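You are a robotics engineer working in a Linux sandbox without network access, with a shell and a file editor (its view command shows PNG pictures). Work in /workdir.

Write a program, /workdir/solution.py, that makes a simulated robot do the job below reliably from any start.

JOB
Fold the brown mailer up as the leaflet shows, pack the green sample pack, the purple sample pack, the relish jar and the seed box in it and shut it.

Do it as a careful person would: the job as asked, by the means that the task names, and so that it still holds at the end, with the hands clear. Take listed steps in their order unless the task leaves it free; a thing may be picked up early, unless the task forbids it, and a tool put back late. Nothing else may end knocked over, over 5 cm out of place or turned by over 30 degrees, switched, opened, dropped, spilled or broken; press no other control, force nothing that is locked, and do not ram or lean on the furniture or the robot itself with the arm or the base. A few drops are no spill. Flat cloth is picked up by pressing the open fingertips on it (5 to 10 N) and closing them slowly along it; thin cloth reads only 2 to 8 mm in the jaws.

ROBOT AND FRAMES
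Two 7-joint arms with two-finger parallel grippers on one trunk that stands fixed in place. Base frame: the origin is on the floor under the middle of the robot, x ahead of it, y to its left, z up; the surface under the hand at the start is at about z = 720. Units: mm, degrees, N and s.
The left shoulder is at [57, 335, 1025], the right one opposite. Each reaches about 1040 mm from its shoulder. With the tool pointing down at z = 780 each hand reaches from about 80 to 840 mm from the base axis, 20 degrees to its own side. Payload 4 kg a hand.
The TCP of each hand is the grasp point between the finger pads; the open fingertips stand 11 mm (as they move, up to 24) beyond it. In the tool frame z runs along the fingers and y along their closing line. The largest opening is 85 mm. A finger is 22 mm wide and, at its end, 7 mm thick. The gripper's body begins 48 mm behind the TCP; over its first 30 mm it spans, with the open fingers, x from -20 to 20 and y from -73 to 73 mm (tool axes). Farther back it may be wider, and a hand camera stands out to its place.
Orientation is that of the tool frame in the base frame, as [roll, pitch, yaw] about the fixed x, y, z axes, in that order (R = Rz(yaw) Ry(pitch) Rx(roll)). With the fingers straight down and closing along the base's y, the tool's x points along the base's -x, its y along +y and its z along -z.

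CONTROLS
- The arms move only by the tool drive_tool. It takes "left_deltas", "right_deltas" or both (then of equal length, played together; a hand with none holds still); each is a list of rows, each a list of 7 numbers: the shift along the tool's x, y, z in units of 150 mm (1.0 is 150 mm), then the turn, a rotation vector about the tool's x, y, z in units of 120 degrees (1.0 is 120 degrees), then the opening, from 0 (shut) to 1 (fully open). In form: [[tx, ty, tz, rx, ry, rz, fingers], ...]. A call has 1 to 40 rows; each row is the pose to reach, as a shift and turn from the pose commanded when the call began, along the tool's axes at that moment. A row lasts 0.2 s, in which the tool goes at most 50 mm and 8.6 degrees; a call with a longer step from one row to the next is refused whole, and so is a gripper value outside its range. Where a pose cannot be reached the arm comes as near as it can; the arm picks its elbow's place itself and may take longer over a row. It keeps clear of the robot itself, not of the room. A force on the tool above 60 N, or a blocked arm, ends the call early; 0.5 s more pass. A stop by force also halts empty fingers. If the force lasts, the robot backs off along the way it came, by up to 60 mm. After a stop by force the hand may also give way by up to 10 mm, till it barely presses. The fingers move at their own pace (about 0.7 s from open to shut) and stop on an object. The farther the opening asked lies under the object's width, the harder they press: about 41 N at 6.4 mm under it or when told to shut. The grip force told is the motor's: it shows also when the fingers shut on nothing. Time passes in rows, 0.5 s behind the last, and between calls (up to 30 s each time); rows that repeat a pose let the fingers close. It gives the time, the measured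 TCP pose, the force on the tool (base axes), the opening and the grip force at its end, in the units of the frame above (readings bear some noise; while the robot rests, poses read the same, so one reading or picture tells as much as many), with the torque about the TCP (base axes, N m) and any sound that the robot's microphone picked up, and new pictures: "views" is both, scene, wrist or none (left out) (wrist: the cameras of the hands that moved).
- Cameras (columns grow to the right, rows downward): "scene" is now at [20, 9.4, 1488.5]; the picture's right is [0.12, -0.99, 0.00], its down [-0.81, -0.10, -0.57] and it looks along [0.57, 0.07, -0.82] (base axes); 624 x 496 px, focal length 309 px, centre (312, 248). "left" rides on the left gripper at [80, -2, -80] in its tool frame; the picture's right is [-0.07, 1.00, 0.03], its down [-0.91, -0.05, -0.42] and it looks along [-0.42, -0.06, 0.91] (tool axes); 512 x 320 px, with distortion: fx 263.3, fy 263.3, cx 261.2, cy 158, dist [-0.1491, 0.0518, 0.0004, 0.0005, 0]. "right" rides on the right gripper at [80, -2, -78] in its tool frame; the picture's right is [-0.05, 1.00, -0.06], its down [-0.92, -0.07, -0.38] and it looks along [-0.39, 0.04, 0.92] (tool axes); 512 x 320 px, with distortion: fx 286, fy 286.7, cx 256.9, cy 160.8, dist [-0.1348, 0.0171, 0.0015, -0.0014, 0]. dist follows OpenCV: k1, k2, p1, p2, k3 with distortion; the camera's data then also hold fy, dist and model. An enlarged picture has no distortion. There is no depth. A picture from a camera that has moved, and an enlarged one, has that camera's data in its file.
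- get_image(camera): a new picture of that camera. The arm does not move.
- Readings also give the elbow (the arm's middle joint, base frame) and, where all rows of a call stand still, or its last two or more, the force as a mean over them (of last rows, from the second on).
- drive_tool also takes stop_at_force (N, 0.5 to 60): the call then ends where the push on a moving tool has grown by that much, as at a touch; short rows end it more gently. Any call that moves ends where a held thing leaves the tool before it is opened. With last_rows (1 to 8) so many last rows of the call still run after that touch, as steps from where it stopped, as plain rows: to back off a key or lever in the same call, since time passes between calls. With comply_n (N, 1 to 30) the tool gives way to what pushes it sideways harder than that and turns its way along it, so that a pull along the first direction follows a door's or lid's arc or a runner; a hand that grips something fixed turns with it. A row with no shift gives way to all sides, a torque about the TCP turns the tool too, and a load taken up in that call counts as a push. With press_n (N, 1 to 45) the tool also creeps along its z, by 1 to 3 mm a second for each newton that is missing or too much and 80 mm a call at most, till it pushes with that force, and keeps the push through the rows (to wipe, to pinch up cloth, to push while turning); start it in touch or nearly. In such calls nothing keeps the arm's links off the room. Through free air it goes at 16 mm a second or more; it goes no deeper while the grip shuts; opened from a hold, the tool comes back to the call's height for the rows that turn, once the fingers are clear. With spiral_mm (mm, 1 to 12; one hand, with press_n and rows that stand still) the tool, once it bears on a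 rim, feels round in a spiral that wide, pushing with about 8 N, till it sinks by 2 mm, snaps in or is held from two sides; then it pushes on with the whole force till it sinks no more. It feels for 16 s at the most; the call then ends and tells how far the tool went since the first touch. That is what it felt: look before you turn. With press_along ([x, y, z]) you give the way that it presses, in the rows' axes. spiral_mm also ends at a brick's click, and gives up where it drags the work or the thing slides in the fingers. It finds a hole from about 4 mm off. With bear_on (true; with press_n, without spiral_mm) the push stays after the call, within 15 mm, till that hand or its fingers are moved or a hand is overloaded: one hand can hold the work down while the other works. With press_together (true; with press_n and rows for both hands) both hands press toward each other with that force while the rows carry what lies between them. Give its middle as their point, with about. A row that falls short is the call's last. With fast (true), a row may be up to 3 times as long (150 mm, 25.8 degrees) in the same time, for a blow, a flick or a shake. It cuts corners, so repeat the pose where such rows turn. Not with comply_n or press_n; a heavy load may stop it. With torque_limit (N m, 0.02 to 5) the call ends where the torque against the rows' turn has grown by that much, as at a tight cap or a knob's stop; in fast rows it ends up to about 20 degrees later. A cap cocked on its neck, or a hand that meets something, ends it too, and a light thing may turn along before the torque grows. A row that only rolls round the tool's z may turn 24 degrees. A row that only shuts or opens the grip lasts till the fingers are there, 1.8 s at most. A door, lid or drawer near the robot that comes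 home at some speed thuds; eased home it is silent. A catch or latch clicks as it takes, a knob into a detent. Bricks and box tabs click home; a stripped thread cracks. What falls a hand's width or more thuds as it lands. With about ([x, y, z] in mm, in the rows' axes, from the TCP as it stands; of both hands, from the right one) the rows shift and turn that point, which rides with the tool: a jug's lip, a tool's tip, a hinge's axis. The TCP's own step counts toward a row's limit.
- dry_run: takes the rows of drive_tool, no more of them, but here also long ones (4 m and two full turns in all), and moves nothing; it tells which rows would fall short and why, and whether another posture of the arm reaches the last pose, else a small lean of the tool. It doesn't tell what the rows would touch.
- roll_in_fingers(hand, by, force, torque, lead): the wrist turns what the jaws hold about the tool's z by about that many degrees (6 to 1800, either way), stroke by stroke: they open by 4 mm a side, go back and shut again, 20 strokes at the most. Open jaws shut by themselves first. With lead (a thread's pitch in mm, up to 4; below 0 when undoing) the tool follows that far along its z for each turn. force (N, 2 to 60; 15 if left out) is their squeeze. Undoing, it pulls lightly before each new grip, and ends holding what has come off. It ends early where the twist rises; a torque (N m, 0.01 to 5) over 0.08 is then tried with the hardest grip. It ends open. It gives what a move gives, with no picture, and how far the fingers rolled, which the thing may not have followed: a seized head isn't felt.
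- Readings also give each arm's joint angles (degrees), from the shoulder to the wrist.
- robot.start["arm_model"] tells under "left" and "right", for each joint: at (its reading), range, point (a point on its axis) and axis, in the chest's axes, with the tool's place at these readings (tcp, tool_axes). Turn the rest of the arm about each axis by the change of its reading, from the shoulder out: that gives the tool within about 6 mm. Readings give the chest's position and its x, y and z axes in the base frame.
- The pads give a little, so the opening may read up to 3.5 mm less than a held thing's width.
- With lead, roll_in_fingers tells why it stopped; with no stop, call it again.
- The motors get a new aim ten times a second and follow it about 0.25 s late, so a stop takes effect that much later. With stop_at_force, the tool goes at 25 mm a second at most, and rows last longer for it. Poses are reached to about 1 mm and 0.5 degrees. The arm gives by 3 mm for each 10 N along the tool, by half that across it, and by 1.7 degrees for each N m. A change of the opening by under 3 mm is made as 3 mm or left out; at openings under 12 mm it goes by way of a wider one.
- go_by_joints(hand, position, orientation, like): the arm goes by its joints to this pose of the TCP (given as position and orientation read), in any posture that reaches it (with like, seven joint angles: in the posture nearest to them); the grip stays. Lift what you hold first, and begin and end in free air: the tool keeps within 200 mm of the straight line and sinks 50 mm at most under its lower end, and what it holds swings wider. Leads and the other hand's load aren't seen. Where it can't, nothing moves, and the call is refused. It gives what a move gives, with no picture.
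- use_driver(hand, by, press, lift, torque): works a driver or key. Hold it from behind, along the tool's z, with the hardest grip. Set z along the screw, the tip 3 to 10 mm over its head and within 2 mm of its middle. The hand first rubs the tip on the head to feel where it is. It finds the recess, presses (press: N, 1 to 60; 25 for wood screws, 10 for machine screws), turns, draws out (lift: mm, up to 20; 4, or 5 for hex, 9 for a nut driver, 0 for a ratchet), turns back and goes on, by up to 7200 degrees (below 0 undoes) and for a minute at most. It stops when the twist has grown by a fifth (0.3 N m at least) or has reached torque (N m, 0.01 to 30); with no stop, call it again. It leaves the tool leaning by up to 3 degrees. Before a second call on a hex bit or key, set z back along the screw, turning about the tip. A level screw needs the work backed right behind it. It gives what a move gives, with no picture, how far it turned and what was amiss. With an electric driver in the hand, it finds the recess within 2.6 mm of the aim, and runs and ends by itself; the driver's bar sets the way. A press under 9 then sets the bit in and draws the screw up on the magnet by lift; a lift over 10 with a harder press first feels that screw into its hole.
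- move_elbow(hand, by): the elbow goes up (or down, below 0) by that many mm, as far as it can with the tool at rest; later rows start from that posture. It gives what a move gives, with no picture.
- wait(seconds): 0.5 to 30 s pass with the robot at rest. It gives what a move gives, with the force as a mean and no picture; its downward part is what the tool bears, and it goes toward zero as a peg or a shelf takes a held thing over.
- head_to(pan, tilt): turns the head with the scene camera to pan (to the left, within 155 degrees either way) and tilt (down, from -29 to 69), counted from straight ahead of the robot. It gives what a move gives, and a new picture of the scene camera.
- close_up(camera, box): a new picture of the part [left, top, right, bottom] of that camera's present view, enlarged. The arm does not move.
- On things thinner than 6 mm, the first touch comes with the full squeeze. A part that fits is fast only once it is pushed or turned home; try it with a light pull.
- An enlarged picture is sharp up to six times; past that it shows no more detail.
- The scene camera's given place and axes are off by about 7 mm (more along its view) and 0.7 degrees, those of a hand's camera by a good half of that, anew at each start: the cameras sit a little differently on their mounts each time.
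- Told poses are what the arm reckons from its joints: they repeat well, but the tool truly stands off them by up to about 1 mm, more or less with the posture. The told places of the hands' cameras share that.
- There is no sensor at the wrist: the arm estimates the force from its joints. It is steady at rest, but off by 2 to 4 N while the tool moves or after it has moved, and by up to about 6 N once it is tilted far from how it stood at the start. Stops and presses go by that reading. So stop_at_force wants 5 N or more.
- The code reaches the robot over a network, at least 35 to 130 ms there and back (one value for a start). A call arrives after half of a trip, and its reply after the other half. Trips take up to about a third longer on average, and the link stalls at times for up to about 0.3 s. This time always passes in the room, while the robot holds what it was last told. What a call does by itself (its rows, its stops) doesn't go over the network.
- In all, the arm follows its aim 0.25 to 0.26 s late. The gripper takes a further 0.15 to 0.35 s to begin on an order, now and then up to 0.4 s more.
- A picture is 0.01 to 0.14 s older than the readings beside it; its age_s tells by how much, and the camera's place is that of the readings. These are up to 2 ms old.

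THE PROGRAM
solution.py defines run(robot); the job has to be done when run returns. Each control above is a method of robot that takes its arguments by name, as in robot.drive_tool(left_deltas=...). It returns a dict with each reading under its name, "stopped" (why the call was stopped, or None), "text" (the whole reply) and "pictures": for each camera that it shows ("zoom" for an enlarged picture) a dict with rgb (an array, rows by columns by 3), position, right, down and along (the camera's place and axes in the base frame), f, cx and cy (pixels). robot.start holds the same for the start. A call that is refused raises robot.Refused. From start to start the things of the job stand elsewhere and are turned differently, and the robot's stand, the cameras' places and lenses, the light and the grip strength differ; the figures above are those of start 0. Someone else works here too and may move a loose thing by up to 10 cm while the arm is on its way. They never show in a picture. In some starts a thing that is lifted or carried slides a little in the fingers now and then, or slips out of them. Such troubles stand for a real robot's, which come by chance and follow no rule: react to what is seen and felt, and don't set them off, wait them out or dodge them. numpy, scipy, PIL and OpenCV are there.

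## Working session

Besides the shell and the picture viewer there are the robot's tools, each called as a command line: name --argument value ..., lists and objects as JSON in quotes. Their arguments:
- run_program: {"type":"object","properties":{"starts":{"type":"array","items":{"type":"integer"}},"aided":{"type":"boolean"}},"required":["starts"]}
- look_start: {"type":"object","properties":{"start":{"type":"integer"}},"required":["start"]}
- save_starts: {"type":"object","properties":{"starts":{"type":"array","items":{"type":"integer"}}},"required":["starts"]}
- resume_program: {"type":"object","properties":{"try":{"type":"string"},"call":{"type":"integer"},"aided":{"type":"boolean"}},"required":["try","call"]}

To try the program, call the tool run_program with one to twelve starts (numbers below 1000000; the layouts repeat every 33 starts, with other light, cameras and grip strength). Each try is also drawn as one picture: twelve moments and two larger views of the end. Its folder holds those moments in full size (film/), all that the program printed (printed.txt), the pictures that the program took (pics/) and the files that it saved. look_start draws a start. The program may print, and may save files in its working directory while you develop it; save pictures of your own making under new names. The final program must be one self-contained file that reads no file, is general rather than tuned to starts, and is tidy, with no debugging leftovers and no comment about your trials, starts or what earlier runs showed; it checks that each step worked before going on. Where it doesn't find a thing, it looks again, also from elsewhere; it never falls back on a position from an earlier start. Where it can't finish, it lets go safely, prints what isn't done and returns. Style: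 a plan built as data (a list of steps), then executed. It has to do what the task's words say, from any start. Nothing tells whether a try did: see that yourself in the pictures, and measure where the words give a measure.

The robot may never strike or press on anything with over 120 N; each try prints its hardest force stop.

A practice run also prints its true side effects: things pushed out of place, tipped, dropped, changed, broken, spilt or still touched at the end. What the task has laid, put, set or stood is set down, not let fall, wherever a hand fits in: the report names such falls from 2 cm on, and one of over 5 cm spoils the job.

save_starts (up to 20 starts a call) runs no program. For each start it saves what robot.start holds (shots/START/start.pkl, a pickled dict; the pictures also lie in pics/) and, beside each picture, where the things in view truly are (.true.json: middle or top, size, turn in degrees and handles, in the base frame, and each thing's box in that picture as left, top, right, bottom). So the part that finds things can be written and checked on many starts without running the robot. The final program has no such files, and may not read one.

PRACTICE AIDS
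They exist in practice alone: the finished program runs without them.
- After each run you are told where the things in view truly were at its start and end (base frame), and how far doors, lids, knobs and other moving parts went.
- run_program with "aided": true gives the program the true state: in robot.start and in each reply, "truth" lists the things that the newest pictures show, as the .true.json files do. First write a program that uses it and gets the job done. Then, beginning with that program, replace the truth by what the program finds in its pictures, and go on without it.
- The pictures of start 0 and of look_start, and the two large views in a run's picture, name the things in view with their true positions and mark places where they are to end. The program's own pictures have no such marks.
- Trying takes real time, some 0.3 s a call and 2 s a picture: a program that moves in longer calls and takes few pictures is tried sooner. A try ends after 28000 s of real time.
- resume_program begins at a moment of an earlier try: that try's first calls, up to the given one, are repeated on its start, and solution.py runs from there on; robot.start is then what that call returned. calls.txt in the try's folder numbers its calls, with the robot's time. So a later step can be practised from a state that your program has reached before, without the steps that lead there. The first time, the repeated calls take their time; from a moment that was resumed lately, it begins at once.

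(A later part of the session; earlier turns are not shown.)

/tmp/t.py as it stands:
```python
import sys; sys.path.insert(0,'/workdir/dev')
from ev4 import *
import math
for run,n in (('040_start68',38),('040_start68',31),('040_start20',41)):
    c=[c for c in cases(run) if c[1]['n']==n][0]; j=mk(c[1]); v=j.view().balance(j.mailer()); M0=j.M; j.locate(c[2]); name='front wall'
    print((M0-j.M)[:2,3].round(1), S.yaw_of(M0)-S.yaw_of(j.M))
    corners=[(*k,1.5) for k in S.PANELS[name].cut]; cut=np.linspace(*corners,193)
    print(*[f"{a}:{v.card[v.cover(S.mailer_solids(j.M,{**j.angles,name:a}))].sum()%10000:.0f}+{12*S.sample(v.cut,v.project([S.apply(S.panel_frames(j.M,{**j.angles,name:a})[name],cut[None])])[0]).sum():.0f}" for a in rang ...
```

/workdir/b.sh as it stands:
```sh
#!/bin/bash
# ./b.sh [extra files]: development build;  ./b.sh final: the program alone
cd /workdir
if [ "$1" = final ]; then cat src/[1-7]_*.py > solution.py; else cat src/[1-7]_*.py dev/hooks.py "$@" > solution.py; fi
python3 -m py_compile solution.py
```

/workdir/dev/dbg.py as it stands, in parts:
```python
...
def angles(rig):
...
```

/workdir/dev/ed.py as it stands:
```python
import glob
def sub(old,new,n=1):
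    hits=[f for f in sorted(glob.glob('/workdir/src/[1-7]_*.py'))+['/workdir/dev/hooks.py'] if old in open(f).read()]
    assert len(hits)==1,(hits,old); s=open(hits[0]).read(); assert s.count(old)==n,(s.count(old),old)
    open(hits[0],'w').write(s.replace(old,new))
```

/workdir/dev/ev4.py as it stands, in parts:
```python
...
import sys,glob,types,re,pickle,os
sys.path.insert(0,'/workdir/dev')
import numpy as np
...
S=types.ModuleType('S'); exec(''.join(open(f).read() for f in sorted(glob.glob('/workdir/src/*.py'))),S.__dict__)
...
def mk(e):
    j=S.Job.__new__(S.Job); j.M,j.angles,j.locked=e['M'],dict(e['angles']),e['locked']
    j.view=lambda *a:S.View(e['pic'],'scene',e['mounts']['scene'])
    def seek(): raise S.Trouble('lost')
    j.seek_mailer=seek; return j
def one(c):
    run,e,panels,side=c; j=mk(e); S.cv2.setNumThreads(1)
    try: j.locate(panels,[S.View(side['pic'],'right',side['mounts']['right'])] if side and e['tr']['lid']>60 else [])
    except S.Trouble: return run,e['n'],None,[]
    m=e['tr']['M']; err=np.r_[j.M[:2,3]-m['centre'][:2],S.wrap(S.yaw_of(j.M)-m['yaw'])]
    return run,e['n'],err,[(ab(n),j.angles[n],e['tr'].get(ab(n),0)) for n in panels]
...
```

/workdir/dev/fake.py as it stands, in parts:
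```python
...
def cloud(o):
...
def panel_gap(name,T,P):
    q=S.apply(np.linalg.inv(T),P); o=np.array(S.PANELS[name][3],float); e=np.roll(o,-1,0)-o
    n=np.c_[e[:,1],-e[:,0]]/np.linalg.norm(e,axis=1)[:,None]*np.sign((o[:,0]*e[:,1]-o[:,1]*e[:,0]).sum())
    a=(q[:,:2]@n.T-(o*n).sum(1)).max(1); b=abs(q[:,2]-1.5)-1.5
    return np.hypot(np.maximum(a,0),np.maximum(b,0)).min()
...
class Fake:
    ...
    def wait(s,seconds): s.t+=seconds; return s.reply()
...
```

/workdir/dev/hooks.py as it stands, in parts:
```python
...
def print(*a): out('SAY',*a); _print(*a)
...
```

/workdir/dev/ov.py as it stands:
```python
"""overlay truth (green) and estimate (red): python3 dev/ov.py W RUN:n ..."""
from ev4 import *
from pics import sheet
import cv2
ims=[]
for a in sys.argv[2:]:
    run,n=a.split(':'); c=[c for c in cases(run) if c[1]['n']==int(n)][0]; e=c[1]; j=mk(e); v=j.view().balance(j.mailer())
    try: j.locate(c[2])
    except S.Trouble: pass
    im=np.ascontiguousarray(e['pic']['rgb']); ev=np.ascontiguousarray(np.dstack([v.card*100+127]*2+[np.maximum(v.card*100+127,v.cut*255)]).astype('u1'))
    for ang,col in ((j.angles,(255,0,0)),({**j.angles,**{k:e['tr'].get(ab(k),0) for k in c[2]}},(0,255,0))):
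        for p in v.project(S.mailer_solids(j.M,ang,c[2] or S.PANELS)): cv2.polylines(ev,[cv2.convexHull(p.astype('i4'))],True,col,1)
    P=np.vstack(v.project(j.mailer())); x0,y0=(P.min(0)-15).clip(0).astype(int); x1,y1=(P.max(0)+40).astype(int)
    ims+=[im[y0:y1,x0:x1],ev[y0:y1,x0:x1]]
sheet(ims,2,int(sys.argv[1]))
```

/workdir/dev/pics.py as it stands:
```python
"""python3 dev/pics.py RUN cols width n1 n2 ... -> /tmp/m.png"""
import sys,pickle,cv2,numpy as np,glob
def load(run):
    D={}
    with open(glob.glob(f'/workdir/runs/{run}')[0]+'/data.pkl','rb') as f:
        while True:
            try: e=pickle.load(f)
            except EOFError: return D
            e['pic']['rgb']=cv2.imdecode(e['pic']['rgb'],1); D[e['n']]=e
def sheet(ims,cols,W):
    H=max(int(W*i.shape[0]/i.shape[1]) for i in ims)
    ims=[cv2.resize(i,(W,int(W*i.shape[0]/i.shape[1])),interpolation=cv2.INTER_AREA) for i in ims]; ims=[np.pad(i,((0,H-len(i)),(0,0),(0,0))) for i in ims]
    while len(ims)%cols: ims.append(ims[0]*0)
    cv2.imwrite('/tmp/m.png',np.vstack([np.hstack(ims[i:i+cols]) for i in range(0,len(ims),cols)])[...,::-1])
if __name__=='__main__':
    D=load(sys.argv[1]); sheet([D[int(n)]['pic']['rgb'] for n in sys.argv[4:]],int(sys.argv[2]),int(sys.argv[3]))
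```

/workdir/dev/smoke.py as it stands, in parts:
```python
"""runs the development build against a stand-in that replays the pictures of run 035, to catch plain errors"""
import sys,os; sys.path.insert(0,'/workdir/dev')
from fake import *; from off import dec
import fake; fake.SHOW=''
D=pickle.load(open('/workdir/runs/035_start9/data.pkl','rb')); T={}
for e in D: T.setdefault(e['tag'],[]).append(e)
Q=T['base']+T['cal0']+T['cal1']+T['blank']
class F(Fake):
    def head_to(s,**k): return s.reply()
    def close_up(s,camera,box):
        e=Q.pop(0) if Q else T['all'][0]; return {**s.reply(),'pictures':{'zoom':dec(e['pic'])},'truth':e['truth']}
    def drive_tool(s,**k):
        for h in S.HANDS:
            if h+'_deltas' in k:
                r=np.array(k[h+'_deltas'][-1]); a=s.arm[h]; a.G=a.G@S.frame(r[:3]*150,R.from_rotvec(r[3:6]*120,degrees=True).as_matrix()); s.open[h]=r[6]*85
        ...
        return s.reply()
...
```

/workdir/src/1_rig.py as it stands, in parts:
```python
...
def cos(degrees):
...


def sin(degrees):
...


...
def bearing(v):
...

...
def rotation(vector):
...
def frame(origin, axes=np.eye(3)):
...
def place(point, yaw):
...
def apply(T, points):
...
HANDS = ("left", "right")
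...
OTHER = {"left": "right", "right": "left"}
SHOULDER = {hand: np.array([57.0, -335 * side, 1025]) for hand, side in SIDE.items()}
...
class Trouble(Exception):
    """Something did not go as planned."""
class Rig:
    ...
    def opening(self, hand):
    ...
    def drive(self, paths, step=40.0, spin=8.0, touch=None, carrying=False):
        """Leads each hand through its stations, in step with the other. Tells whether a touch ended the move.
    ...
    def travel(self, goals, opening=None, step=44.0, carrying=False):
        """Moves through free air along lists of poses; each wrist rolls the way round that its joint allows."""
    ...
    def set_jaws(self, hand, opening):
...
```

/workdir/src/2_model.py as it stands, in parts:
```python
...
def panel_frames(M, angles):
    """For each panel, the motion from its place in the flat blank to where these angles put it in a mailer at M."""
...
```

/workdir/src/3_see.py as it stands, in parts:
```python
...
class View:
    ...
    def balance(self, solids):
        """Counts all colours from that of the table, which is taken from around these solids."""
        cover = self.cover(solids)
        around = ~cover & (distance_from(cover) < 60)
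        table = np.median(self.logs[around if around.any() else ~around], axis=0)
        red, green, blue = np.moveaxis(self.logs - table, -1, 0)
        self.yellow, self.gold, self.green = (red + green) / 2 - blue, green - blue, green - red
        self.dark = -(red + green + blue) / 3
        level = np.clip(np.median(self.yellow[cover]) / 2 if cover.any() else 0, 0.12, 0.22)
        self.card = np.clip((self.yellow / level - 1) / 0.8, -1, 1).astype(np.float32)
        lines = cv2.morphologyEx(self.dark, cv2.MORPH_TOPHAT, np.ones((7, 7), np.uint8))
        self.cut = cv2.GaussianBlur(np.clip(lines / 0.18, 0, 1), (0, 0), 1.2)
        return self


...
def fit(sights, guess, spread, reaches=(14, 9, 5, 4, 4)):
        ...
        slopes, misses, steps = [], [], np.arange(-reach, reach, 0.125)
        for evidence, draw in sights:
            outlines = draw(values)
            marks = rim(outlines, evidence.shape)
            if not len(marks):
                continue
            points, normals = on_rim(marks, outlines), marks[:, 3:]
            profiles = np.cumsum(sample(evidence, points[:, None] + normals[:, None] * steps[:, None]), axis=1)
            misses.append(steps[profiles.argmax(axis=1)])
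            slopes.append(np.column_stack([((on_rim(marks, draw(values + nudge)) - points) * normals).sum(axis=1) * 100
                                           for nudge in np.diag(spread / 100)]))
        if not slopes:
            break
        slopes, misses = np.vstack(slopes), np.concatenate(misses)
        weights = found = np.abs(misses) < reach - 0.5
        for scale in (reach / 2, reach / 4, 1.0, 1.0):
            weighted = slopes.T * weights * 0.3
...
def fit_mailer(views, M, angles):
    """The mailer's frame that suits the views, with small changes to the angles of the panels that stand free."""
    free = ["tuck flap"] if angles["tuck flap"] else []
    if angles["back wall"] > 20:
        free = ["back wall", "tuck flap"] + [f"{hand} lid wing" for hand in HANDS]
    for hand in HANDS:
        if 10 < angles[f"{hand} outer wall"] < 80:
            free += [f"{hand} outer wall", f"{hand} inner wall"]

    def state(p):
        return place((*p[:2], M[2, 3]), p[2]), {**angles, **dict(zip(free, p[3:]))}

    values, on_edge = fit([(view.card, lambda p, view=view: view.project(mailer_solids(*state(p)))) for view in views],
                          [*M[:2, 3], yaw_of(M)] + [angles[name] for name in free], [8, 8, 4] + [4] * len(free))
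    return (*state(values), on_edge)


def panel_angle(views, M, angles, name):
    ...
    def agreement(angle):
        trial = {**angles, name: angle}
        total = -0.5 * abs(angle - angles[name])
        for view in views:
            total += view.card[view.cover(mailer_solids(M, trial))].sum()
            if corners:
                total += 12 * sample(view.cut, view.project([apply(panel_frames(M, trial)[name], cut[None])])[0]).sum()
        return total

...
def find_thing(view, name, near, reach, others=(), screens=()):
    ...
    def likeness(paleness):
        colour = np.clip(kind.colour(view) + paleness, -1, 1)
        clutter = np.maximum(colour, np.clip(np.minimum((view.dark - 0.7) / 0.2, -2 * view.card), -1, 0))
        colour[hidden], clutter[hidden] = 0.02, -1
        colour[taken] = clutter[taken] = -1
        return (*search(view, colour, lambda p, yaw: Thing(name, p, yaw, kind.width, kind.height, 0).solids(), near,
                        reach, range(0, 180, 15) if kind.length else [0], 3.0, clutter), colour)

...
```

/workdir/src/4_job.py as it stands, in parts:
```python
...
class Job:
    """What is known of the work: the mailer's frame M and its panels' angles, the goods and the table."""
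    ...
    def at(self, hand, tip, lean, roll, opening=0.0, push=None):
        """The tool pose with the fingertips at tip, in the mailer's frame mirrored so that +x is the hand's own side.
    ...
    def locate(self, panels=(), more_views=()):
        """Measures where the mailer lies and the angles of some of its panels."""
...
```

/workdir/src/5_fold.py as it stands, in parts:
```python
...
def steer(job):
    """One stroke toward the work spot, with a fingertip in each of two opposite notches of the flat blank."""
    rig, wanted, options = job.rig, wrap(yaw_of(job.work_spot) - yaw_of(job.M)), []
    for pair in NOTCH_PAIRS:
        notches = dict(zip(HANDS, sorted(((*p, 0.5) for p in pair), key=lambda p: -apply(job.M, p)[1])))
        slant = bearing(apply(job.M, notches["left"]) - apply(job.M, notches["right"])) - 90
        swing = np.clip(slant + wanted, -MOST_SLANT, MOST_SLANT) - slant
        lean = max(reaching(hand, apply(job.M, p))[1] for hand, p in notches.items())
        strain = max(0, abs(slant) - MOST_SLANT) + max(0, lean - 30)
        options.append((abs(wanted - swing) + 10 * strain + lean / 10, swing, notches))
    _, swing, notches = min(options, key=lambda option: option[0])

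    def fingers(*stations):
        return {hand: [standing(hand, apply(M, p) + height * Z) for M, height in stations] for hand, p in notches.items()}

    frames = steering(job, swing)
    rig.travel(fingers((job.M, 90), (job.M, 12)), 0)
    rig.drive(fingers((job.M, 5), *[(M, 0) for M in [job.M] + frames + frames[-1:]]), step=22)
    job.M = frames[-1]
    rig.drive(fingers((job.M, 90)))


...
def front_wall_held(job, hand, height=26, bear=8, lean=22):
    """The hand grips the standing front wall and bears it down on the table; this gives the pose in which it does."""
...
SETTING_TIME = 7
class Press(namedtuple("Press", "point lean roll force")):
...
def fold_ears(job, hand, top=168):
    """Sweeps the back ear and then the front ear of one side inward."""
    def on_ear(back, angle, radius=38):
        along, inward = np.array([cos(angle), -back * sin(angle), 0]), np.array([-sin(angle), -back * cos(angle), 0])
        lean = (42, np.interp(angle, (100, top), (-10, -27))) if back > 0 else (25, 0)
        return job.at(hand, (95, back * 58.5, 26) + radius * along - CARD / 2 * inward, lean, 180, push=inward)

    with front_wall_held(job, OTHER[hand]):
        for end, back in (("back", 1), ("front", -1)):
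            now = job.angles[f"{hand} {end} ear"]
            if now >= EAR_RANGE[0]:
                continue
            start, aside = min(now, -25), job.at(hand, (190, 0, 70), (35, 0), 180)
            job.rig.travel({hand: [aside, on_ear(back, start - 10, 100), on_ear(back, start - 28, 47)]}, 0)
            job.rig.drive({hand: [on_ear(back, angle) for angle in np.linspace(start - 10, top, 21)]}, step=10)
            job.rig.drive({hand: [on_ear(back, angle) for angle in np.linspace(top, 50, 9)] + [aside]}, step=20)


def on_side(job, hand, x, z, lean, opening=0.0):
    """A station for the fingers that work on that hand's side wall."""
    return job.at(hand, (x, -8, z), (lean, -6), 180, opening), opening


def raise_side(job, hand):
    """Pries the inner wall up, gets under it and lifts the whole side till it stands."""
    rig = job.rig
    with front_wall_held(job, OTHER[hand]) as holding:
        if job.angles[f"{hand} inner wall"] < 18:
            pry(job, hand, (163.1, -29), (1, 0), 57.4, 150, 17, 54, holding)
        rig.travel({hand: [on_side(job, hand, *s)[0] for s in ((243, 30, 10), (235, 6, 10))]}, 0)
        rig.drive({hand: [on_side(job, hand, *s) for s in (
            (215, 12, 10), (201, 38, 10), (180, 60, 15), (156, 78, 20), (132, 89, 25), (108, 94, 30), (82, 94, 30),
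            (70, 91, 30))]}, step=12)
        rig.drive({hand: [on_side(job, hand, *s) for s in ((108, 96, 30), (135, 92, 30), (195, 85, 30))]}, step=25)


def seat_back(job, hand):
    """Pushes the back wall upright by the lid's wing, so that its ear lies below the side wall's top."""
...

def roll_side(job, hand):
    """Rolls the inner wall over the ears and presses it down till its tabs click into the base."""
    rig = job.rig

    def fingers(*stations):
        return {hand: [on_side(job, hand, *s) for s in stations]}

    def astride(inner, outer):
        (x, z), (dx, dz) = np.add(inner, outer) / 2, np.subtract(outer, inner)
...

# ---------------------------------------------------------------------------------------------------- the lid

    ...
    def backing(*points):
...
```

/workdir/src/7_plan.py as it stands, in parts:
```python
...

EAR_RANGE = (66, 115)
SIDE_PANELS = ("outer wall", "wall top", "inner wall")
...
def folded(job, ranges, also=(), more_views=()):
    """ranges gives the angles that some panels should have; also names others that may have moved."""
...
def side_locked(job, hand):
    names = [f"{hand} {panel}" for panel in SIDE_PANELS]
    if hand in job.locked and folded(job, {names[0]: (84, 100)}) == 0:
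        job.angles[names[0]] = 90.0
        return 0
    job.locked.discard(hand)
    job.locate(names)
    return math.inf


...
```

```bash
cd /workdir && cat > /tmp/e.py <<'E'
import sys; sys.path.insert(0,'/workdir/dev')
from ed import sub
# steering with the fingertips pressed on the table
sub("((*p, 0.5) for p in pair)","((*p, 0) for p in pair)")
sub("*[(M, 0) for M in [job.M] + frames + frames[-1:]]), step=22)","*[(M, -3) for M in [job.M] * 2 + frames + frames[-1:]]), step=16)")
# ears
sub("""        lean = (42, np.interp(angle, (100, top), (-10, -27))) if back > 0 else (25, 0)
""","""        under_the_lid = np.interp(angle, (-30, 30), (50, 42)), np.interp(angle, (100, top), (-10, -27))
        lean = under_the_lid if back > 0 else (25, 0)
""")
sub("""top, 21)]}, step=10)
""","""top, 21)]}, step=10)
            job.rig.wait(SETTING_TIME if back > 0 else 0.5)
""")
sub("""150, 17, 54, holding)
""","""150, 17, 54, holding)
            job.angles[f"{hand} inner wall"] = 30.0
""")
s=open('/workdir/src/5_fold.py').read()
a=s.index('def roll_side'); b=s.index('# ---------------------------------------------------------------------------------------------------- the lid')
s=s[:a]+'''def crease_wall_top(job, hand):
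    """Stands the side wall against the ears and presses its top down over them."""
    job.rig.travel({hand: [pose for pose, _ in on_side(job, hand, (240, 90, 35), (235, 45, 38))[hand]]})
    job.rig.drive(on_side(job, hand, (200, 33, 42), (172, 42, 42), (150, 52, 45), (125, 65, 45), (103, 68, 45)), 20)
    job.rig.drive(on_side(job, hand, (94, 63, 40), (90, 57, 35), (91, 52, 15)), step=4, spin=4)
    job.rig.wait(2)
    job.rig.drive(on_side(job, hand, (100, 70, 15), (170, 85, 35)), step=25)
    job.angles[f"{hand} wall top"] = 50.0


def curl_inner_wall(job, hand):
    """Takes the side between the open fingers, and leads the inner wall down into the box and toward the outer one."""
    def astride(inner, outer):
        (x, z), (dx, dz) = np.add(inner, outer) / 2, np.subtract(outer, inner)
        return x, z, -bearing((dx, dz)), math.hypot(dx, dz)

    def scooping(inner, slope):
        """The inner fingertip at a point, closing upward on the wall's top: that lifts the tabs over the base."""
        across = np.array([cos(slope), sin(slope)])
        return astride(inner, inner + np.subtract((100, 60), inner) @ across * across)

    def lead(*stations, **pace):
        job.rig.drive(on_side(job, hand, *stations), **pace)

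    lead((195, 110, 40), astride((131, 109), (170, 70)), step=30)
    lead(astride((89, 75), (130, 30)), astride((73, 84), (113, 34)), astride((62, 86), (100, 35)),
         astride((54, 64), (100, 35)), step=12)
    lead(astride((57, 42), (100, 32)), scooping((62, 29), 0), scooping((70, 21), 14), step=5, spin=4)
    for inner in ((79, 23), (86, 25.5), (91, 27.5)):
        lead(scooping(inner, 16))
    lead(astride((86, 30), (104, 30)), step=5, spin=4)


def press_tabs(job, hand):
    """Squeezes the rolled wall, which brings its tabs over their slots, and presses on its top."""
    rig = job.rig
    rig.drive(on_side(job, hand, (94.8, 30, 0, 6)))
    rolled = rig.opening(hand) < 13
    if rolled:
        rig.drive(on_side(job, hand, (94.8, 18, 0, 6)), step=4)
    rig.set_jaws(hand, 30)
    rig.drive({hand: [job.at(hand, (95, -15, 78), (0, -6), 180)]})
    if not rolled:
        raise Trouble("the inner wall does not close on the ears")
    rig.drive(on_side(job, hand, (95, 72, 0)))
    if rig.opening(hand) > 1.5:
        raise Trouble("the side wall sprang open")
    rig.drive(on_side(job, hand, (95, 44 - 2 * job.retries, 0)), step=4)
    rig.drive(on_side(job, hand, (95, 70, 0)), step=6)
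    rig.drive({hand: [job.at(hand, (110, -25, 110), (10, -6), 180)]})
    job.angles.update({f"{hand} {panel}": 90.0 for panel in SIDE_PANELS})


def roll_side(job, hand):
    """Rolls the inner wall over the ears and presses it down till its tabs click into the base."""
    rig, clicks = job.rig, job.rig.clicks
    with front_wall_held(job, OTHER[hand], lean=29) as holding:
        if not job.locked:
            foot = job.M @ frame((0, -56.5, 0))
            rig.drive({OTHER[hand]: [foot @ frame((0, 0, 0), rotation(2.5 * X)) @ np.linalg.inv(foot) @ holding]})
        if job.angles[f"{hand} outer wall"] < UPRIGHT[0]:
            for stage in (crease_wall_top, curl_inner_wall):
                seat_back(job, hand)
                stage(job, hand)
        else:
            rig.travel({hand: [job.at(hand, (150, -25, 120), (10, -6), 180), job.at(hand, (95, -15, 78), (0, -6), 180)]}, 24)
            rig.drive(on_side(job, hand, (94.8, 30, 0, 20)), step=12)
        press_tabs(job, hand)
        if rig.clicks > clicks:
            job.locked.add(hand)


'''+s[b:]
open('/workdir/src/5_fold.py','w').write(s)
sub('''def on_side(job, hand, x, z, lean, opening=0.0):
    """A station for the fingers that work on that hand's side wall."""
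    return job.at(hand, (x, -8, z), (lean, -6), 180, opening), opening
''','''def on_side(job, hand, *stations):
    """The path of the fingers that work on that hand's side wall. A station is x, z, lean and maybe the opening."""
    def station(x, z, lean, opening=0.0):
        return job.at(hand, (x, -8, z), (lean, -6), 180, opening), opening

    return {hand: [station(*numbers) for numbers in stations]}
''')
sub('''        rig.travel({hand: [on_side(job, hand, *s)[0] for s in ((243, 30, 10), (235, 6, 10))]}, 0)
        rig.drive({hand: [on_side(job, hand, *s) for s in (
            (215, 12, 10), (201, 38, 10), (180, 60, 15), (156, 78, 20), (132, 89, 25), (108, 94, 30), (82, 94, 30),
            (70, 91, 30))]}, step=12)
        rig.drive({hand: [on_side(job, hand, *s) for s in ((108, 96, 30), (135, 92, 30), (195, 85, 30))]}, step=25)
''','''        rig.travel({hand: [pose for pose, _ in on_side(job, hand, (243, 30, 10), (235, 6, 10))[hand]]}, 0)
        rig.drive(on_side(job, hand, (215, 12, 10), (201, 38, 10), (180, 60, 15), (156, 78, 20), (132, 89, 25),
                          (108, 94, 30), (82, 94, 30), (70, 91, 30)), step=12)
        rig.drive(on_side(job, hand, (108, 96, 30), (135, 92, 30), (195, 85, 30)), step=25)
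''')
sub('''    if hand in job.locked and folded(job, {names[0]: (84, 100)}) == 0:
        job.angles[names[0]] = 90.0
        return 0
    job.locked.discard(hand)
    job.locate(names)
    return math.inf
''','''    if folded(job, {names[0]: UPRIGHT}):
        job.locked.discard(hand)
        job.locate(names)
    elif hand in job.locked:
        job.angles.update(dict.fromkeys(names + ["front wall", "back wall", f"{hand} front ear", f"{hand} back ear"], 90.0))
        return 0
    return math.inf
''')
sub("EAR_RANGE = (66, 115)","EAR_RANGE, UPRIGHT = (70, 115), (82, 100)")
sub('''        free = ["back wall", "tuck flap"] + [f"{hand} lid wing" for hand in HANDS]
''','''        boxed = any(angles[f"{hand} outer wall"] >= 80 for hand in HANDS)
        free = ["lid" if boxed else "back wall", "tuck flap"] + [f"{hand} lid wing" for hand in HANDS]
''')
sub('''        self.cut = cv2.GaussianBlur(np.clip(lines / 0.18, 0, 1), (0, 0), 1.2)
''','''        amid_card = np.clip(2 * cv2.GaussianBlur(self.card, (0, 0), 4), 0, 1)
        self.cut = cv2.GaussianBlur(np.clip(lines / 0.18, 0, 1), (0, 0), 1.2) * amid_card
''')
sub("misses.append(steps[profiles.argmax(axis=1)])","misses.append(np.where(profiles.max(axis=1) > 1, steps[profiles.argmax(axis=1)], reach))")
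sub("colour[hidden], clutter[hidden] = 0.02, -1","colour[hidden], clutter[hidden] = 0.002, -1")
E
python3 /tmp/e.py; sed -i "s/j.seek_mailer=seek; return j/j.seek_mailer=seek; j.angles.update({'back wall':90.} if j.locked else {}); return j/" dev/ev4.py; python3 dev/ev4.py '0[34][90]_*'; sed -n 1,60p dev/ev3.py
```

```text
"""re-runs find_thing on all logged pictures of goods:  python3 dev/ev3.py RUNGLOB [min error to list]"""
import sys; sys.path.insert(0,'/workdir/dev')
from pics import *; from off import *
for run in sorted(glob.glob('/workdir/runs/'+sys.argv[1])):
    run=run.split('/')[-1]; D=load(run); done=set(); o=[]
    for n,e in D.items():
        if e['by'] not in ('lookouts','pick') or not e['things']: continue
        th={k:S.Thing(*t) for k,t in e['things'].items()}; name=[k for k in th if k in e['step']]
        if not name: continue
        name=name[0]; t=th[name]; key=(e['step'],e['by'],e['cam'],*np.round(t.point/10))
        if key in done or (e['by']=='lookouts' and e['cam']!='scene'): continue
        done.add(key); job=S.Job.__new__(S.Job); job.M,job.angles,job.things,job.locked=e['M'],e['angles'],th,e['locked']
        v=S.View(e['pic'],e['cam'],e['mounts'][e['cam']]).balance(job.mailer()+t.solids()); S.GOOD_MATCH=0
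        f=job.look_for(name,v,t.point,(130,130) if e['by']=='lookouts' else (30,30))
        T=[x for x in e['truth'] or [] if name.endswith(x['name'])]
        if not f: o.append(f"{n}:{name[:4]} none"); continue
        s=f"{n}:{name[:4]}{e['cam'][0].upper()}{'*'*job.in_box(f.point)} {f.match:.2f}"
        if T:
            x=min(T,key=lambda x:np.linalg.norm(x['centre'][:2]-f.point[:2])); d=S.within(S.place(x['centre'],x['yaw']),f.point)
            s+=f" {d[0]:.0f},{d[1]:.0f} y{S.wrap(f.yaw-x['yaw'],180)*(name!='relish jar'):.0f} w{f.width-x['size'][0]:.1f}"
        o.append(s)
    print(run,' | '.join(o).replace('-0,','0,').replace('-0 ','0 '))Traceback (most recent call last):
  File "/workdir/dev/ev4.py", line 31, in <module>
    C=[c for d in sorted(glob.glob('/workdir/runs/'+sys.argv[1])) for c in cases(d.split('/')[-1])]
                                                                           ~~~~~^^^^^^^^^^^^^^^^^^
  File "/workdir/dev/ev4.py", line 11, in cases
    D=load(run); out=[]; last=None
  File "/workdir/dev/pics.py", line 5, in load
    with open(glob.glob(f'/workdir/runs/{run}')[0]+'/data.pkl','rb') as f:
         ~~~~^^^^^^^^^^^^^^^^^^^^^^^^^^^^^^^^^^^^^^^^^^^^^^^^^^^^^^^
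FileNotFoundError: [Errno 2] No such file or directory: '/workdir/runs/030_start2/data.pkl'
```

```bash
cd /workdir && cat > /tmp/e.py <<'E'
import sys; sys.path.insert(0,'/workdir/dev')
from ed import sub
sub('''    def backing(*points):
        return [job.at("left", p, (56, 42), 15, push=-Y) for p in points]

''','''    backing = [job.at("left", point, lean, roll, push=-Y) for point, lean, roll in (
        ((190, -80, 130), (25, 0), 90), ((180, 100, 110), (28, 5), 30), ((110, 100, 65), (40, 20), 15),
        ((20, 85, 35), (44, 28), 15), ((-5, 58.5, 30), (44, 28), 15))]
''')
sub('''    rig.travel({"left": [job.at("left", (190, -80, 130), (30, 0), 90)]
                + backing((170, 100, 90), (20, 85, 35), (-5, 58.5, 30))}, 0)
''','''    rig.travel({"left": backing}, 0)
''')
sub('''rig.travel({"left": backing((20, 85, 35), (170, 100, 110))})''','''rig.travel({"left": backing[-2:0:-1]})''')
sub("if now < 5 else","if now < 12 else")
sub("        if now < 5:","        if now < 12:")
sub('''    job.rig.travel({"right": [job.at("right", (150, 40, 120), (45, 0), 180)]}, 0)
''','''    if folded(job, {"lid": (60, 95)}, ["tuck flap"]):
        return math.inf
    job.rig.travel({"right": [job.at("right", (150, 40, 120), (45, 0), 180)]}, 0)
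''')
E
python3 /tmp/e.py; ./b.sh final; python3 dev/ev4.py '040_*'; python3 dev/ev3.py '040_start[23]*' | tr '|' '\n' | grep -E '\*' | tr '\n' '|'; cat dev/fake.py | head -70
```

```text
040_start20 37 [ 0.4 -0.4  0.4] tuck=28(34)
040_start20 40 [-0.3 -0.8  0. ] LbE=92(82)
040_start20 41 [ 0.  -0.9  0.1] RbE=98(80)
040_start20 42 [-0.3 -1.1  0.5] LoW=53(38) LiW=5(32)
040_start20 70 [ 0.4 -0.9 -0.3] LlidWg=109(100)
040_start20 71 [-0.1 -0.5 -0.5] RlidWg=105(98)
040_start3 32 [ 1.   0.7 -0.1] LbE=95(82)
040_start3 37 [ 1.2 -0.2  0.2] RWt=0(70) RiW=31(109)
040_start3 72 [ 1.3  0.5 -0.1] RlidWg=108(100)
040_start3 74 [1.5 0.5 0.1] tuck=36(52)
040_start68 37 [1.1 0.2 0.3] LbE=97(86)
040_start68 38 [ 1.3  0.4 -0.4] RbE=100(80)
040_start68 39 [ 0.   0.2 -0.3] LoW=46(40) LiW=19(31)
040_start68 40 [ 0.7 -0.3 -0.5] RoW=47(40) RiW=19(31)
76 fW:1.4 fE:0.9 tuck:7.1 bW:0.4 bE:9.7 oW:4.5 iW:25.6 lidWg:6.8 lid:1.3 Wt:31.1
 53:greeS* 0.68 0,1 y0 w-1.3 | 57:purpS* 0.76 0,2 y0 w-0.6 | 61:reliS* 0.87 0,-1 y0 w1.1 | 65:seedS* 0.65 0,-1 y0 w1.1 | 66:seedS* 0.65 0,-1 y0 w1.0 | 67:seedL* 0.70 0,0 y0 w1.4 | 69:seedS* 0.64 0,0 y0 w0.9| 42:greeS* 0.79 1,2 y0 w-0.2 | 46:purpS* 0.80 0,-1 y0 w0.2 | 50:reliS* 0.85 1,-2 y0 w1.8 | 54:seedS* 0.64 0,0 y0 w1.2 | 55:seedS* 0.64 0,-1 y0 w1.4 | 56:seedL* 0.63 0,-1 y0 w1.9 | 59:seedS* 0.64 0,0 y-1 w1.8 | 60:seedL* 0.63 0,1 y0 w0.6|"""kinematic stand-in for the robot: reports joint margins and clearances per call"""
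import sys, pickle, inspect, numpy as np
from scipy.spatial.transform import Rotation as R
from scipy.spatial import cKDTree
sys.path.insert(0,'/workdir')
import solution as S
AB={'left':'L','right':'R','back':'b','front':'f','wall':'W','ear':'E','outer':'o','inner':'i','top':'t','lid':'lid','wing':'Wg','tuck':'tuck','flap':''}
SHOW='TB'
st=pickle.load(open('/workdir/shots/2/start.pkl','rb'))
def box(x0,x1,y0,y1,d0,d1,s=5):
    g=[np.linspace(a,b,max(2,int(abs(b-a)/s)+1)) for a,b in ((x0,x1),(y0,y1),(d0,d1))]
    P=np.stack(np.meshgrid(*g,indexing='ij'),-1); m=np.ones(P.shape[:3],bool); m[1:-1,1:-1,1:-1]=False
    return P[m]
def cyl(r,d0,d1): return np.array([(r*np.cos(a),r*np.sin(a),d) for d in np.arange(d0,d1,8) for a in np.linspace(0,6.28,28)])
_c={}
def cloud(o):
    o=round(o/3)*3
    if o in _c: return _c[o]
    b=S.tip_reach(0)-S.tip_reach(o); h=o/2
    tip=[box(-11,11,h,h+6.5,b,b+6,3),box(-11,11,h,h+12.5,b+8,b+37,4)]
    body=[box(-13 if d<60 else -17,13 if d<60 else 17,h if d<70 else 0,np.interp(d,(38+b,46+b,85),(h+12.5,h+30,62)),d,d+1) for d in np.arange(40+b,86,4)]
    body+=[box(-20,20,0,np.interp(d,(90,125),(62,40)),d,d+1,8) for d in range(90,125,8)]
    mir=lambda L:np.vstack(L+[p*[1,-1,1] for p in L])
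    body=np.vstack([mir(body),box(-55,-20,-18,18,107,150,8),box(62,97,-13,13,105,140,7),box(20,70,-13,13,125,150,8),cyl(38,125,170),cyl(46,170,380),box(0,80,-48,48,165,195,10)])
    _c[o]=[p*[1,1,-1]+[0,0,S.tip_reach(0)] for p in (mir(tip),body)]
    return _c[o]
def panel_gap(name,T,P):
    q=S.apply(np.linalg.inv(T),P); o=np.array(S.PANELS[name][3],float); e=np.roll(o,-1,0)-o
    n=np.c_[e[:,1],-e[:,0]]/np.linalg.norm(e,axis=1)[:,None]*np.sign((o[:,0]*e[:,1]-o[:,1]*e[:,0]).sum())
    a=(q[:,:2]@n.T-(o*n).sum(1)).max(1); b=abs(q[:,2]-1.5)-1.5
    return np.hypot(np.maximum(a,0),np.maximum(b,0)).min()
class Arm:
    def __init__(s,m):
        s.at=np.array(m['at']); s.p=np.array(m['point'])+[0,0,1025]; s.a=np.array(m['axis']); s.lim=np.array(m['range'])
        s.T=S.frame(np.array(m['tcp'])+[0,0,1025],R.from_matrix(np.array(m['tool_axes']).T).as_matrix()); s.q=s.at.copy()
    def fk(s):
        T=np.eye(4); P=[];A=[]
        for p,a,d in zip(s.p,s.a,s.q-s.at):
            P.append(S.apply(T,p)); A.append(T[:3,:3]@a); r=S.rotation(S.unit(a)*d); T=T@S.frame(p-r@p,r)
        return T@s.T,np.array(P),np.array(A)
    def ik(s,G,n=6):
        for _ in range(n):
            T,P,A=s.fk(); e=np.r_[(G-T)[:3,3]/300,R.from_matrix(G[:3,:3]@T[:3,:3].T).as_rotvec()]
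            if abs(e).max()<2e-3: break
            J=np.c_[np.cross(A,T[:3,3]-P)/300,A].T
            s.q=s.q+np.clip(np.degrees(J.T@np.linalg.solve(J@J.T+1e-3*np.eye(6),e)),-15,15); s.q[3]=max(s.q[3],2)
        s.G=G
class Fake:
    class Refused(Exception): pass
    def __init__(s):
        s.arm={h:Arm(st['arm_model'][h]) for h in S.HANDS}; s.open={h:85 for h in S.HANDS}; s.t=0; s.job=None
        for a in s.arm.values(): a.G=a.T
        s.start={**st,**s.reply()}
    def reply(s):
        d={'stopped':None,'text':'','time':s.t}
        for h,a in s.arm.items():
            d.update({h+'_position':a.G[:3,3],h+'_orientation':R.from_matrix(a.G[:3,:3]).as_euler('xyz',degrees=True),h+'_opening':2.8 if s.open[h]==0 and any(x.function=='front_wall_held' for x in inspect.stack(0)) else s.open[h],h+'_ft_force':[0,0,0],h+'_finger_force':8,h+'_joint angles':a.q,h+'_elbow':0})
        return d
    def wait(s,seconds): s.t+=seconds; return s.reply()
    def go_by_joints(s,hand,position,orientation,like):
        s.arm[hand].q=np.array(like,float); s.arm[hand].ik(S.frame(position,R.from_euler('xyz',orientation,degrees=True).as_matrix()),40); return s.reply()
    def drive_tool(s,**k):
        rows={h:k[h+'_deltas'] for h in S.HANDS if h+'_deltas' in k}; G0={h:s.arm[h].G for h in rows}; W={}; job=s.job
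        def note(key,v,i):
            if key not in W or v<W[key][0]: W[key]=(v,i)
        F=S.panel_frames(np.eye(4),job.angles); n=len(next(iter(rows.values())))
        for i in range(n):
            for h in rows:
                r=np.array(rows[h][i]); a=s.arm[h]; a.ik(G0[h]@S.frame(r[:3]*150,R.from_rotvec(r[3:6]*120,degrees=True).as_matrix())); s.open[h]=r[6]*85
                m=np.minimum(a.q-a.lim[:,0],a.lim[:,1]-a.q)
```

```bash
cd /workdir && cp src/3_see.py /tmp/see0.py && for v in "np.clip(lines / 0.18, 0, 1)*0+np.clip(dots / 0.10, 0, 1)" "np.clip(dots / 0.2, 0, 1)*2" "np.clip(lines / 0.36, 0, .5)+np.clip(dots / 0.15, 0, 1)"; do cp /tmp/see0.py src/3_see.py; python3 - "$v" <<'E'
import sys; sys.path.insert(0,'/workdir/dev')
from ed import sub
sub('''        amid_card = np.clip(2 * cv2.GaussianBlur(self.card, (0, 0), 4), 0, 1)
        self.cut = cv2.GaussianBlur(np.clip(lines / 0.18, 0, 1), (0, 0), 1.2) * amid_card
''',f'''        dots = cv2.morphologyEx(lines, cv2.MORPH_TOPHAT, np.ones((1, 9), np.uint8))
        self.cut = cv2.GaussianBlur({sys.argv[1]}, (0, 0), 1.2)
''')
E
python3 dev/ev4.py '040_*' | grep -v iW= ; done
```

```text
040_start20 37 [ 0.4 -0.4  0.4] tuck=28(34)
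040_start20 71 [-0.1 -0.5 -0.5] RlidWg=105(98)
040_start20 73 [-0.5 -0.6 -0.3] tuck=116(88)
040_start3 32 [ 1.   0.7 -0.1] LbE=95(82)
040_start3 72 [ 1.3  0.5 -0.1] RlidWg=107(100)
040_start3 74 [1.5 0.5 0.1] tuck=36(52)
040_start68 37 [1.1 0.2 0.3] LbE=97(86)
76 fW:0.6 fE:0.9 tuck:12.6 bW:0.4 bE:5.0 oW:4.5 iW:25.6 lidWg:5.0 lid:1.9 Wt:31.1
040_start20 37 [ 0.4 -0.4  0.4] tuck=28(34)
040_start20 41 [ 0.  -0.9  0.1] RbE=98(80)
040_start20 73 [-0.5 -0.6 -0.3] tuck=116(88)
040_start3 32 [ 1.   0.7 -0.1] LbE=95(82)
040_start3 72 [ 1.3  0.5 -0.1] RlidWg=107(100)
040_start3 74 [1.5 0.5 0.1] tuck=42(52)
040_start68 37 [1.1 0.2 0.3] LbE=96(86)
76 fW:0.6 fE:0.6 tuck:11.7 bW:0.4 bE:7.1 oW:4.5 iW:25.6 lidWg:4.8 lid:1.5 Wt:31.1
040_start20 37 [ 0.4 -0.4  0.4] tuck=28(34)
040_start20 41 [ 0.  -0.9  0.1] RbE=98(80)
040_start20 71 [-0.1 -0.5 -0.5] RlidWg=105(98)
040_start20 73 [-0.5 -0.6 -0.4] tuck=118(88)
040_start3 32 [ 1.   0.7 -0.1] LbE=95(82)
040_start3 72 [ 1.3  0.5 -0.1] RlidWg=108(100)
040_start3 74 [1.5 0.5 0.1] tuck=42(52)
040_start68 37 [1.1 0.2 0.3] LbE=96(86)
76 fW:0.5 fE:0.8 tuck:12.4 bW:0.4 bE:7.1 oW:4.5 iW:25.6 lidWg:5.4 lid:0.6 Wt:31.1
```

```bash
cd /workdir && cp /tmp/see0.py src/3_see.py; python3 - <<'E'
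import sys; sys.path.insert(0,'/workdir/dev')
from ed import sub
sub('''        lines = cv2.morphologyEx(self.dark, cv2.MORPH_TOPHAT, np.ones((7, 7), np.uint8))
        amid_card = np.clip(2 * cv2.GaussianBlur(self.card, (0, 0), 4), 0, 1)
        self.cut = cv2.GaussianBlur(np.clip(lines / 0.18, 0, 1), (0, 0), 1.2) * amid_card
''','''        flutes = cv2.morphologyEx(self.dark, cv2.MORPH_TOPHAT, np.ones((1, 7), np.uint8))
        self.cut = cv2.GaussianBlur(np.clip(flutes / 0.14, 0, 1), (0, 0), 1.2)
''')
sub("its cut edge lies on a dark line","its cut edge lies on dark flutes")
E
python3 dev/ev4.py '040_*' | grep -v iW= ; ./b.sh final; python3 dev/fake.py 505 -70 B 'ears|roll|shut' 2>&1 | cut -c1-200 | head -70
```

```text
040_start20 37 [ 0.4 -0.4  0.4] tuck=28(34)
040_start20 40 [-0.3 -0.8  0. ] LbE=92(82)
040_start20 41 [ 0.  -0.9  0.1] RbE=98(80)
040_start20 71 [-0.1 -0.5 -0.5] RlidWg=105(98)
040_start20 73 [-0.5 -0.6 -0.3] tuck=116(88)
040_start3 32 [ 1.   0.7 -0.1] LbE=95(82)
040_start3 72 [ 1.3  0.5 -0.1] RlidWg=108(100)
040_start3 74 [1.5 0.5 0.1] tuck=36(52)
040_start68 37 [1.1 0.2 0.3] LbE=96(86)
040_start68 38 [ 1.3  0.4 -0.4] RbE=101(80)
76 fW:0.5 fE:0.8 tuck:12.6 bW:0.4 bE:9.8 oW:4.5 iW:25.6 lidWg:5.5 lid:1.9 Wt:31.1
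-- fold the left ears in
4s front_wall_held:878<fold_ears:996 n1 rB:fW=0@0
5s front_wall_held:881<fold_ears:996 n2 rB:fW=0@0
8s fold_ears:1002 n16 l:gree=0@13
13s fold_ears:1003 n22 lB:LlidWg=4@0
30s fold_ears:1003 n22 lB:fW=5@21 lB:LfE=6@21
34s fold_ears:1005 n14 lB:fW=5@0 lB:LfE=6@0
35s front_wall_held:883<fold_ears:996 n2 rB:fW=0@0
40s go_home:260 n10 lJ5=-3@9
-- fold the right ears in
44s front_wall_held:878<fold_ears:996 n1 lB:fW=0@0
45s front_wall_held:881<fold_ears:996 n2 lB:fW=0@0
49s fold_ears:1002 n16 rB:RlidWg=0@15
54s fold_ears:1003 n22 rB:RlidWg=2@0
71s fold_ears:1003 n22 rB:fW=5@21 rB:RfE=6@21
74s fold_ears:1005 n14 rB:fW=5@0 rB:RfE=6@0
75s front_wall_held:883<fold_ears:996 n2 lB:fW=0@0
-- roll the left inner wall in
84s front_wall_held:878<roll_side:1095 n1 rB:fW=0@0
85s front_wall_held:881<roll_side:1095 n2 rB:fW=0@0
85s roll_side:1098 n1 rB:fW=1@0
96s crease_wall_top:1042<roll_side:1102 n10 lB:LiW=0@6
99s crease_wall_top:1043<roll_side:1102 n10 lB:LiW=0@0
112s lead:1061<curl_inner_wall:1064 n11 lB:LoW=3@7 lB:LWt=0@7 lB:LiW=0@7
115s lead:1061<curl_inner_wall:1066 n13 lB:LiW=0@0 hands=18@12
115s lead:1061<curl_inner_wall:1068 n1 hands=17@0 lB:LiW=0@0
116s lead:1061<curl_inner_wall:1068 n1 hands=21@0 lB:LiW=0@0
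117s lead:1061<curl_inner_wall:1068 n1 hands=24@0 lB:LiW=0@0
118s lead:1061<curl_inner_wall:1069 n4 lB:LiW=0@0
119s press_tabs:1075<roll_side:1106 n1 lB:LiW=0@0
120s press_tabs:1078<roll_side:1106 n3 lB:LiW=0@0 lB:LfE=3@2
121s press_tabs:1079<roll_side:1106 n1 lB:LiW=0@0
122s press_tabs:1080<roll_side:1106 n2 lB:LiW=0@0
124s press_tabs:1086<roll_side:1106 n7 lB:LiW=0@4
126s press_tabs:1087<roll_side:1106 n5 lB:LiW=0@0
128s front_wall_held:883<roll_side:1095 n3 rB:fW=0@0
-- roll the right inner wall in
137s front_wall_held:878<roll_side:1095 n1 lB:fW=0@0
137s front_wall_held:881<roll_side:1095 n2 lB:fW=0@0 lB:LWt=5@1 lB:LiW=5@1
148s crease_wall_top:1042<roll_side:1102 n10 rB:RiW=0@6
151s crease_wall_top:1043<roll_side:1102 n10 rB:RiW=0@0
164s lead:1061<curl_inner_wall:1064 n11 rB:RoW=3@7 rB:RWt=0@7 rB:RiW=0@7
167s lead:1061<curl_inner_wall:1066 n13 rB:RiW=0@0 hands=21@12
167s lead:1061<curl_inner_wall:1068 n1 hands=20@0 rB:RiW=0@0
168s lead:1061<curl_inner_wall:1068 n1 hands=19@0 rB:RiW=0@0
169s lead:1061<curl_inner_wall:1068 n1 hands=22@0 rB:RiW=0@0
170s lead:1061<curl_inner_wall:1069 n4 rB:RiW=0@0
171s press_tabs:1075<roll_side:1106 n1 rB:RiW=0@0
172s press_tabs:1078<roll_side:1106 n3 rB:RiW=0@0 rB:RfE=3@2
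173s press_tabs:1079<roll_side:1106 n1 rB:RiW=0@0
174s press_tabs:1080<roll_side:1106 n2 rB:RiW=0@0
174s press_tabs:1083<roll_side:1106 n1 rB:tuck=3@0
176s press_tabs:1086<roll_side:1106 n7 rB:tuck=3@0 rB:RiW=0@4
178s press_tabs:1087<roll_side:1106 n5 rB:tuck=2@4 rB:RiW=0@0
179s front_wall_held:883<roll_side:1095 n2 lB:fW=0@0
-- tuck the flap in and shut the lid
188s front_wall_held:878<shut_lid:1174 n1 lB:fW=3@0 lB:LlidWg=5@0
189s front_wall_held:881<shut_lid:1174 n2 lB:fW=0@0 lB:LlidWg=5@0
195s fold_tuck:1153<shut_lid:1176 n13 rB:tuck=5@11
197s fold_tuck:1154<shut_lid:1176 n7 rB:tuck=5@0
204s shut_lid:1178 n16 rB:tuck=0@14
205s front_wall_held:883<shut_lid:1174 n2 lB:fW=0@0 lB:LlidWg=5@0
206s front_wall_held:884<shut_lid:1174 n1 lB:LlidWg=5@0
211s shut_lid:1179 n19 hands=25@18 lB:lid=0@18 lB:LlidWg=0@18
218s shut_lid:1180 n29 hands=26@0 rB:tuck=0@4
```

```bash
cd /workdir && sed -i 's/total += 12 \* sample/total += 5 * sample/' src/3_see.py; python3 dev/ev4.py '040_*' | grep -v 'iW=' ; sed -n '1,/^class Arm/p' dev/fake.py | head -n -1 > /tmp/t.py; cat >> /tmp/t.py <<'E'
job=S.Job.__new__(S.Job); job.M=S.place((515,-70,720),-90)
A={**S.FLAT,'back wall':90,'left lid wing':98,'right lid wing':98,'tuck flap':90}; F=S.panel_frames(job.M,A)
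Rh=cKDTree(S.apply(job.at('right',(10,38,163),(0,20),90,43),cloud(43)[1]))
for lean in ((56,42),(44,28),(44,33),(44,36),(40,33),(36,33),(48,35),(50,33)):
  o=''
  for roll in (15,-10,-35):
    T=job.at('left',(-5,58.5,30),lean,roll,push=-S.Y); P=S.apply(T,cloud(0)[1]); w=S.apply(T,-310*S.Z)
    o+=f" | r{roll} lid{min(panel_gap(n,F[n],P) for n in ('lid','left lid wing')):.0f} h{Rh.query(P)[0].min():.0f}"
  print(lean,w.round(),round(np.linalg.norm(w-S.SHOULDER['left'])),o)
E
python3 /tmp/t.py
```

```text
040_start20 37 [ 0.4 -0.4  0.4] tuck=28(34)
040_start20 71 [-0.1 -0.5 -0.5] RlidWg=105(98)
040_start20 73 [-0.5 -0.6 -0.3] tuck=118(88)
040_start3 72 [ 1.3  0.5 -0.1] RlidWg=108(100)
040_start3 74 [1.5 0.5 0.1] tuck=36(52)
040_start68 37 [1.1 0.2 0.3] LbE=96(86)
76 fW:0.5 fE:0.8 tuck:13.2 bW:0.4 bE:3.1 oW:4.5 iW:25.6 lidWg:5.5 lid:1.3 Wt:31.1
(56, 42) [734. 172. 917.] 705  | r15 lid9 h65 | r-10 lid10 h68 | r-35 lid0 h74
(44, 28) [704. 141. 974.] 678  | r15 lid0 h51 | r-10 lid0 h52 | r-35 lid0 h53
(44, 33) [726. 135. 967.] 701  | r15 lid5 h51 | r-10 lid5 h55 | r-35 lid0 h53
(44, 36) [739. 130. 963.] 715  | r15 lid10 h51 | r-10 lid10 h58 | r-35 lid1 h52
(40, 33) [733. 117. 979.] 712  | r15 lid8 h48 | r-10 lid8 h54 | r-35 lid0 h44
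(36, 33) [740.  99. 989.] 723  | r15 lid10 h45 | r-10 lid10 h51 | r-35 lid2 h37
(48, 35) [726. 150. 952.] 698  | r15 lid5 h54 | r-10 lid5 h59 | r-35 lid0 h60
(50, 33) [713. 161. 948.] 683  | r15 lid0 h57 | r-10 lid0 h58 | r-35 lid0 h64
```

```bash
cd /workdir && python3 - <<'E'
import sys; sys.path.insert(0,'/workdir/dev')
from ed import sub
sub('''((110, 100, 65), (40, 20), 15),
        ((20, 85, 35), (44, 28), 15), ((-5, 58.5, 30), (44, 28), 15))]''','''((90, 100, 65), (40, 25), 15),
        ((15, 75, 33), (55, 41), 15), ((-5, 58.5, 30), (56, 42), 15))]''')
E
./b.sh
timeout 300 python3 dev/smoke.py 2>&1 | tail -3
```

```text
(no output)
```

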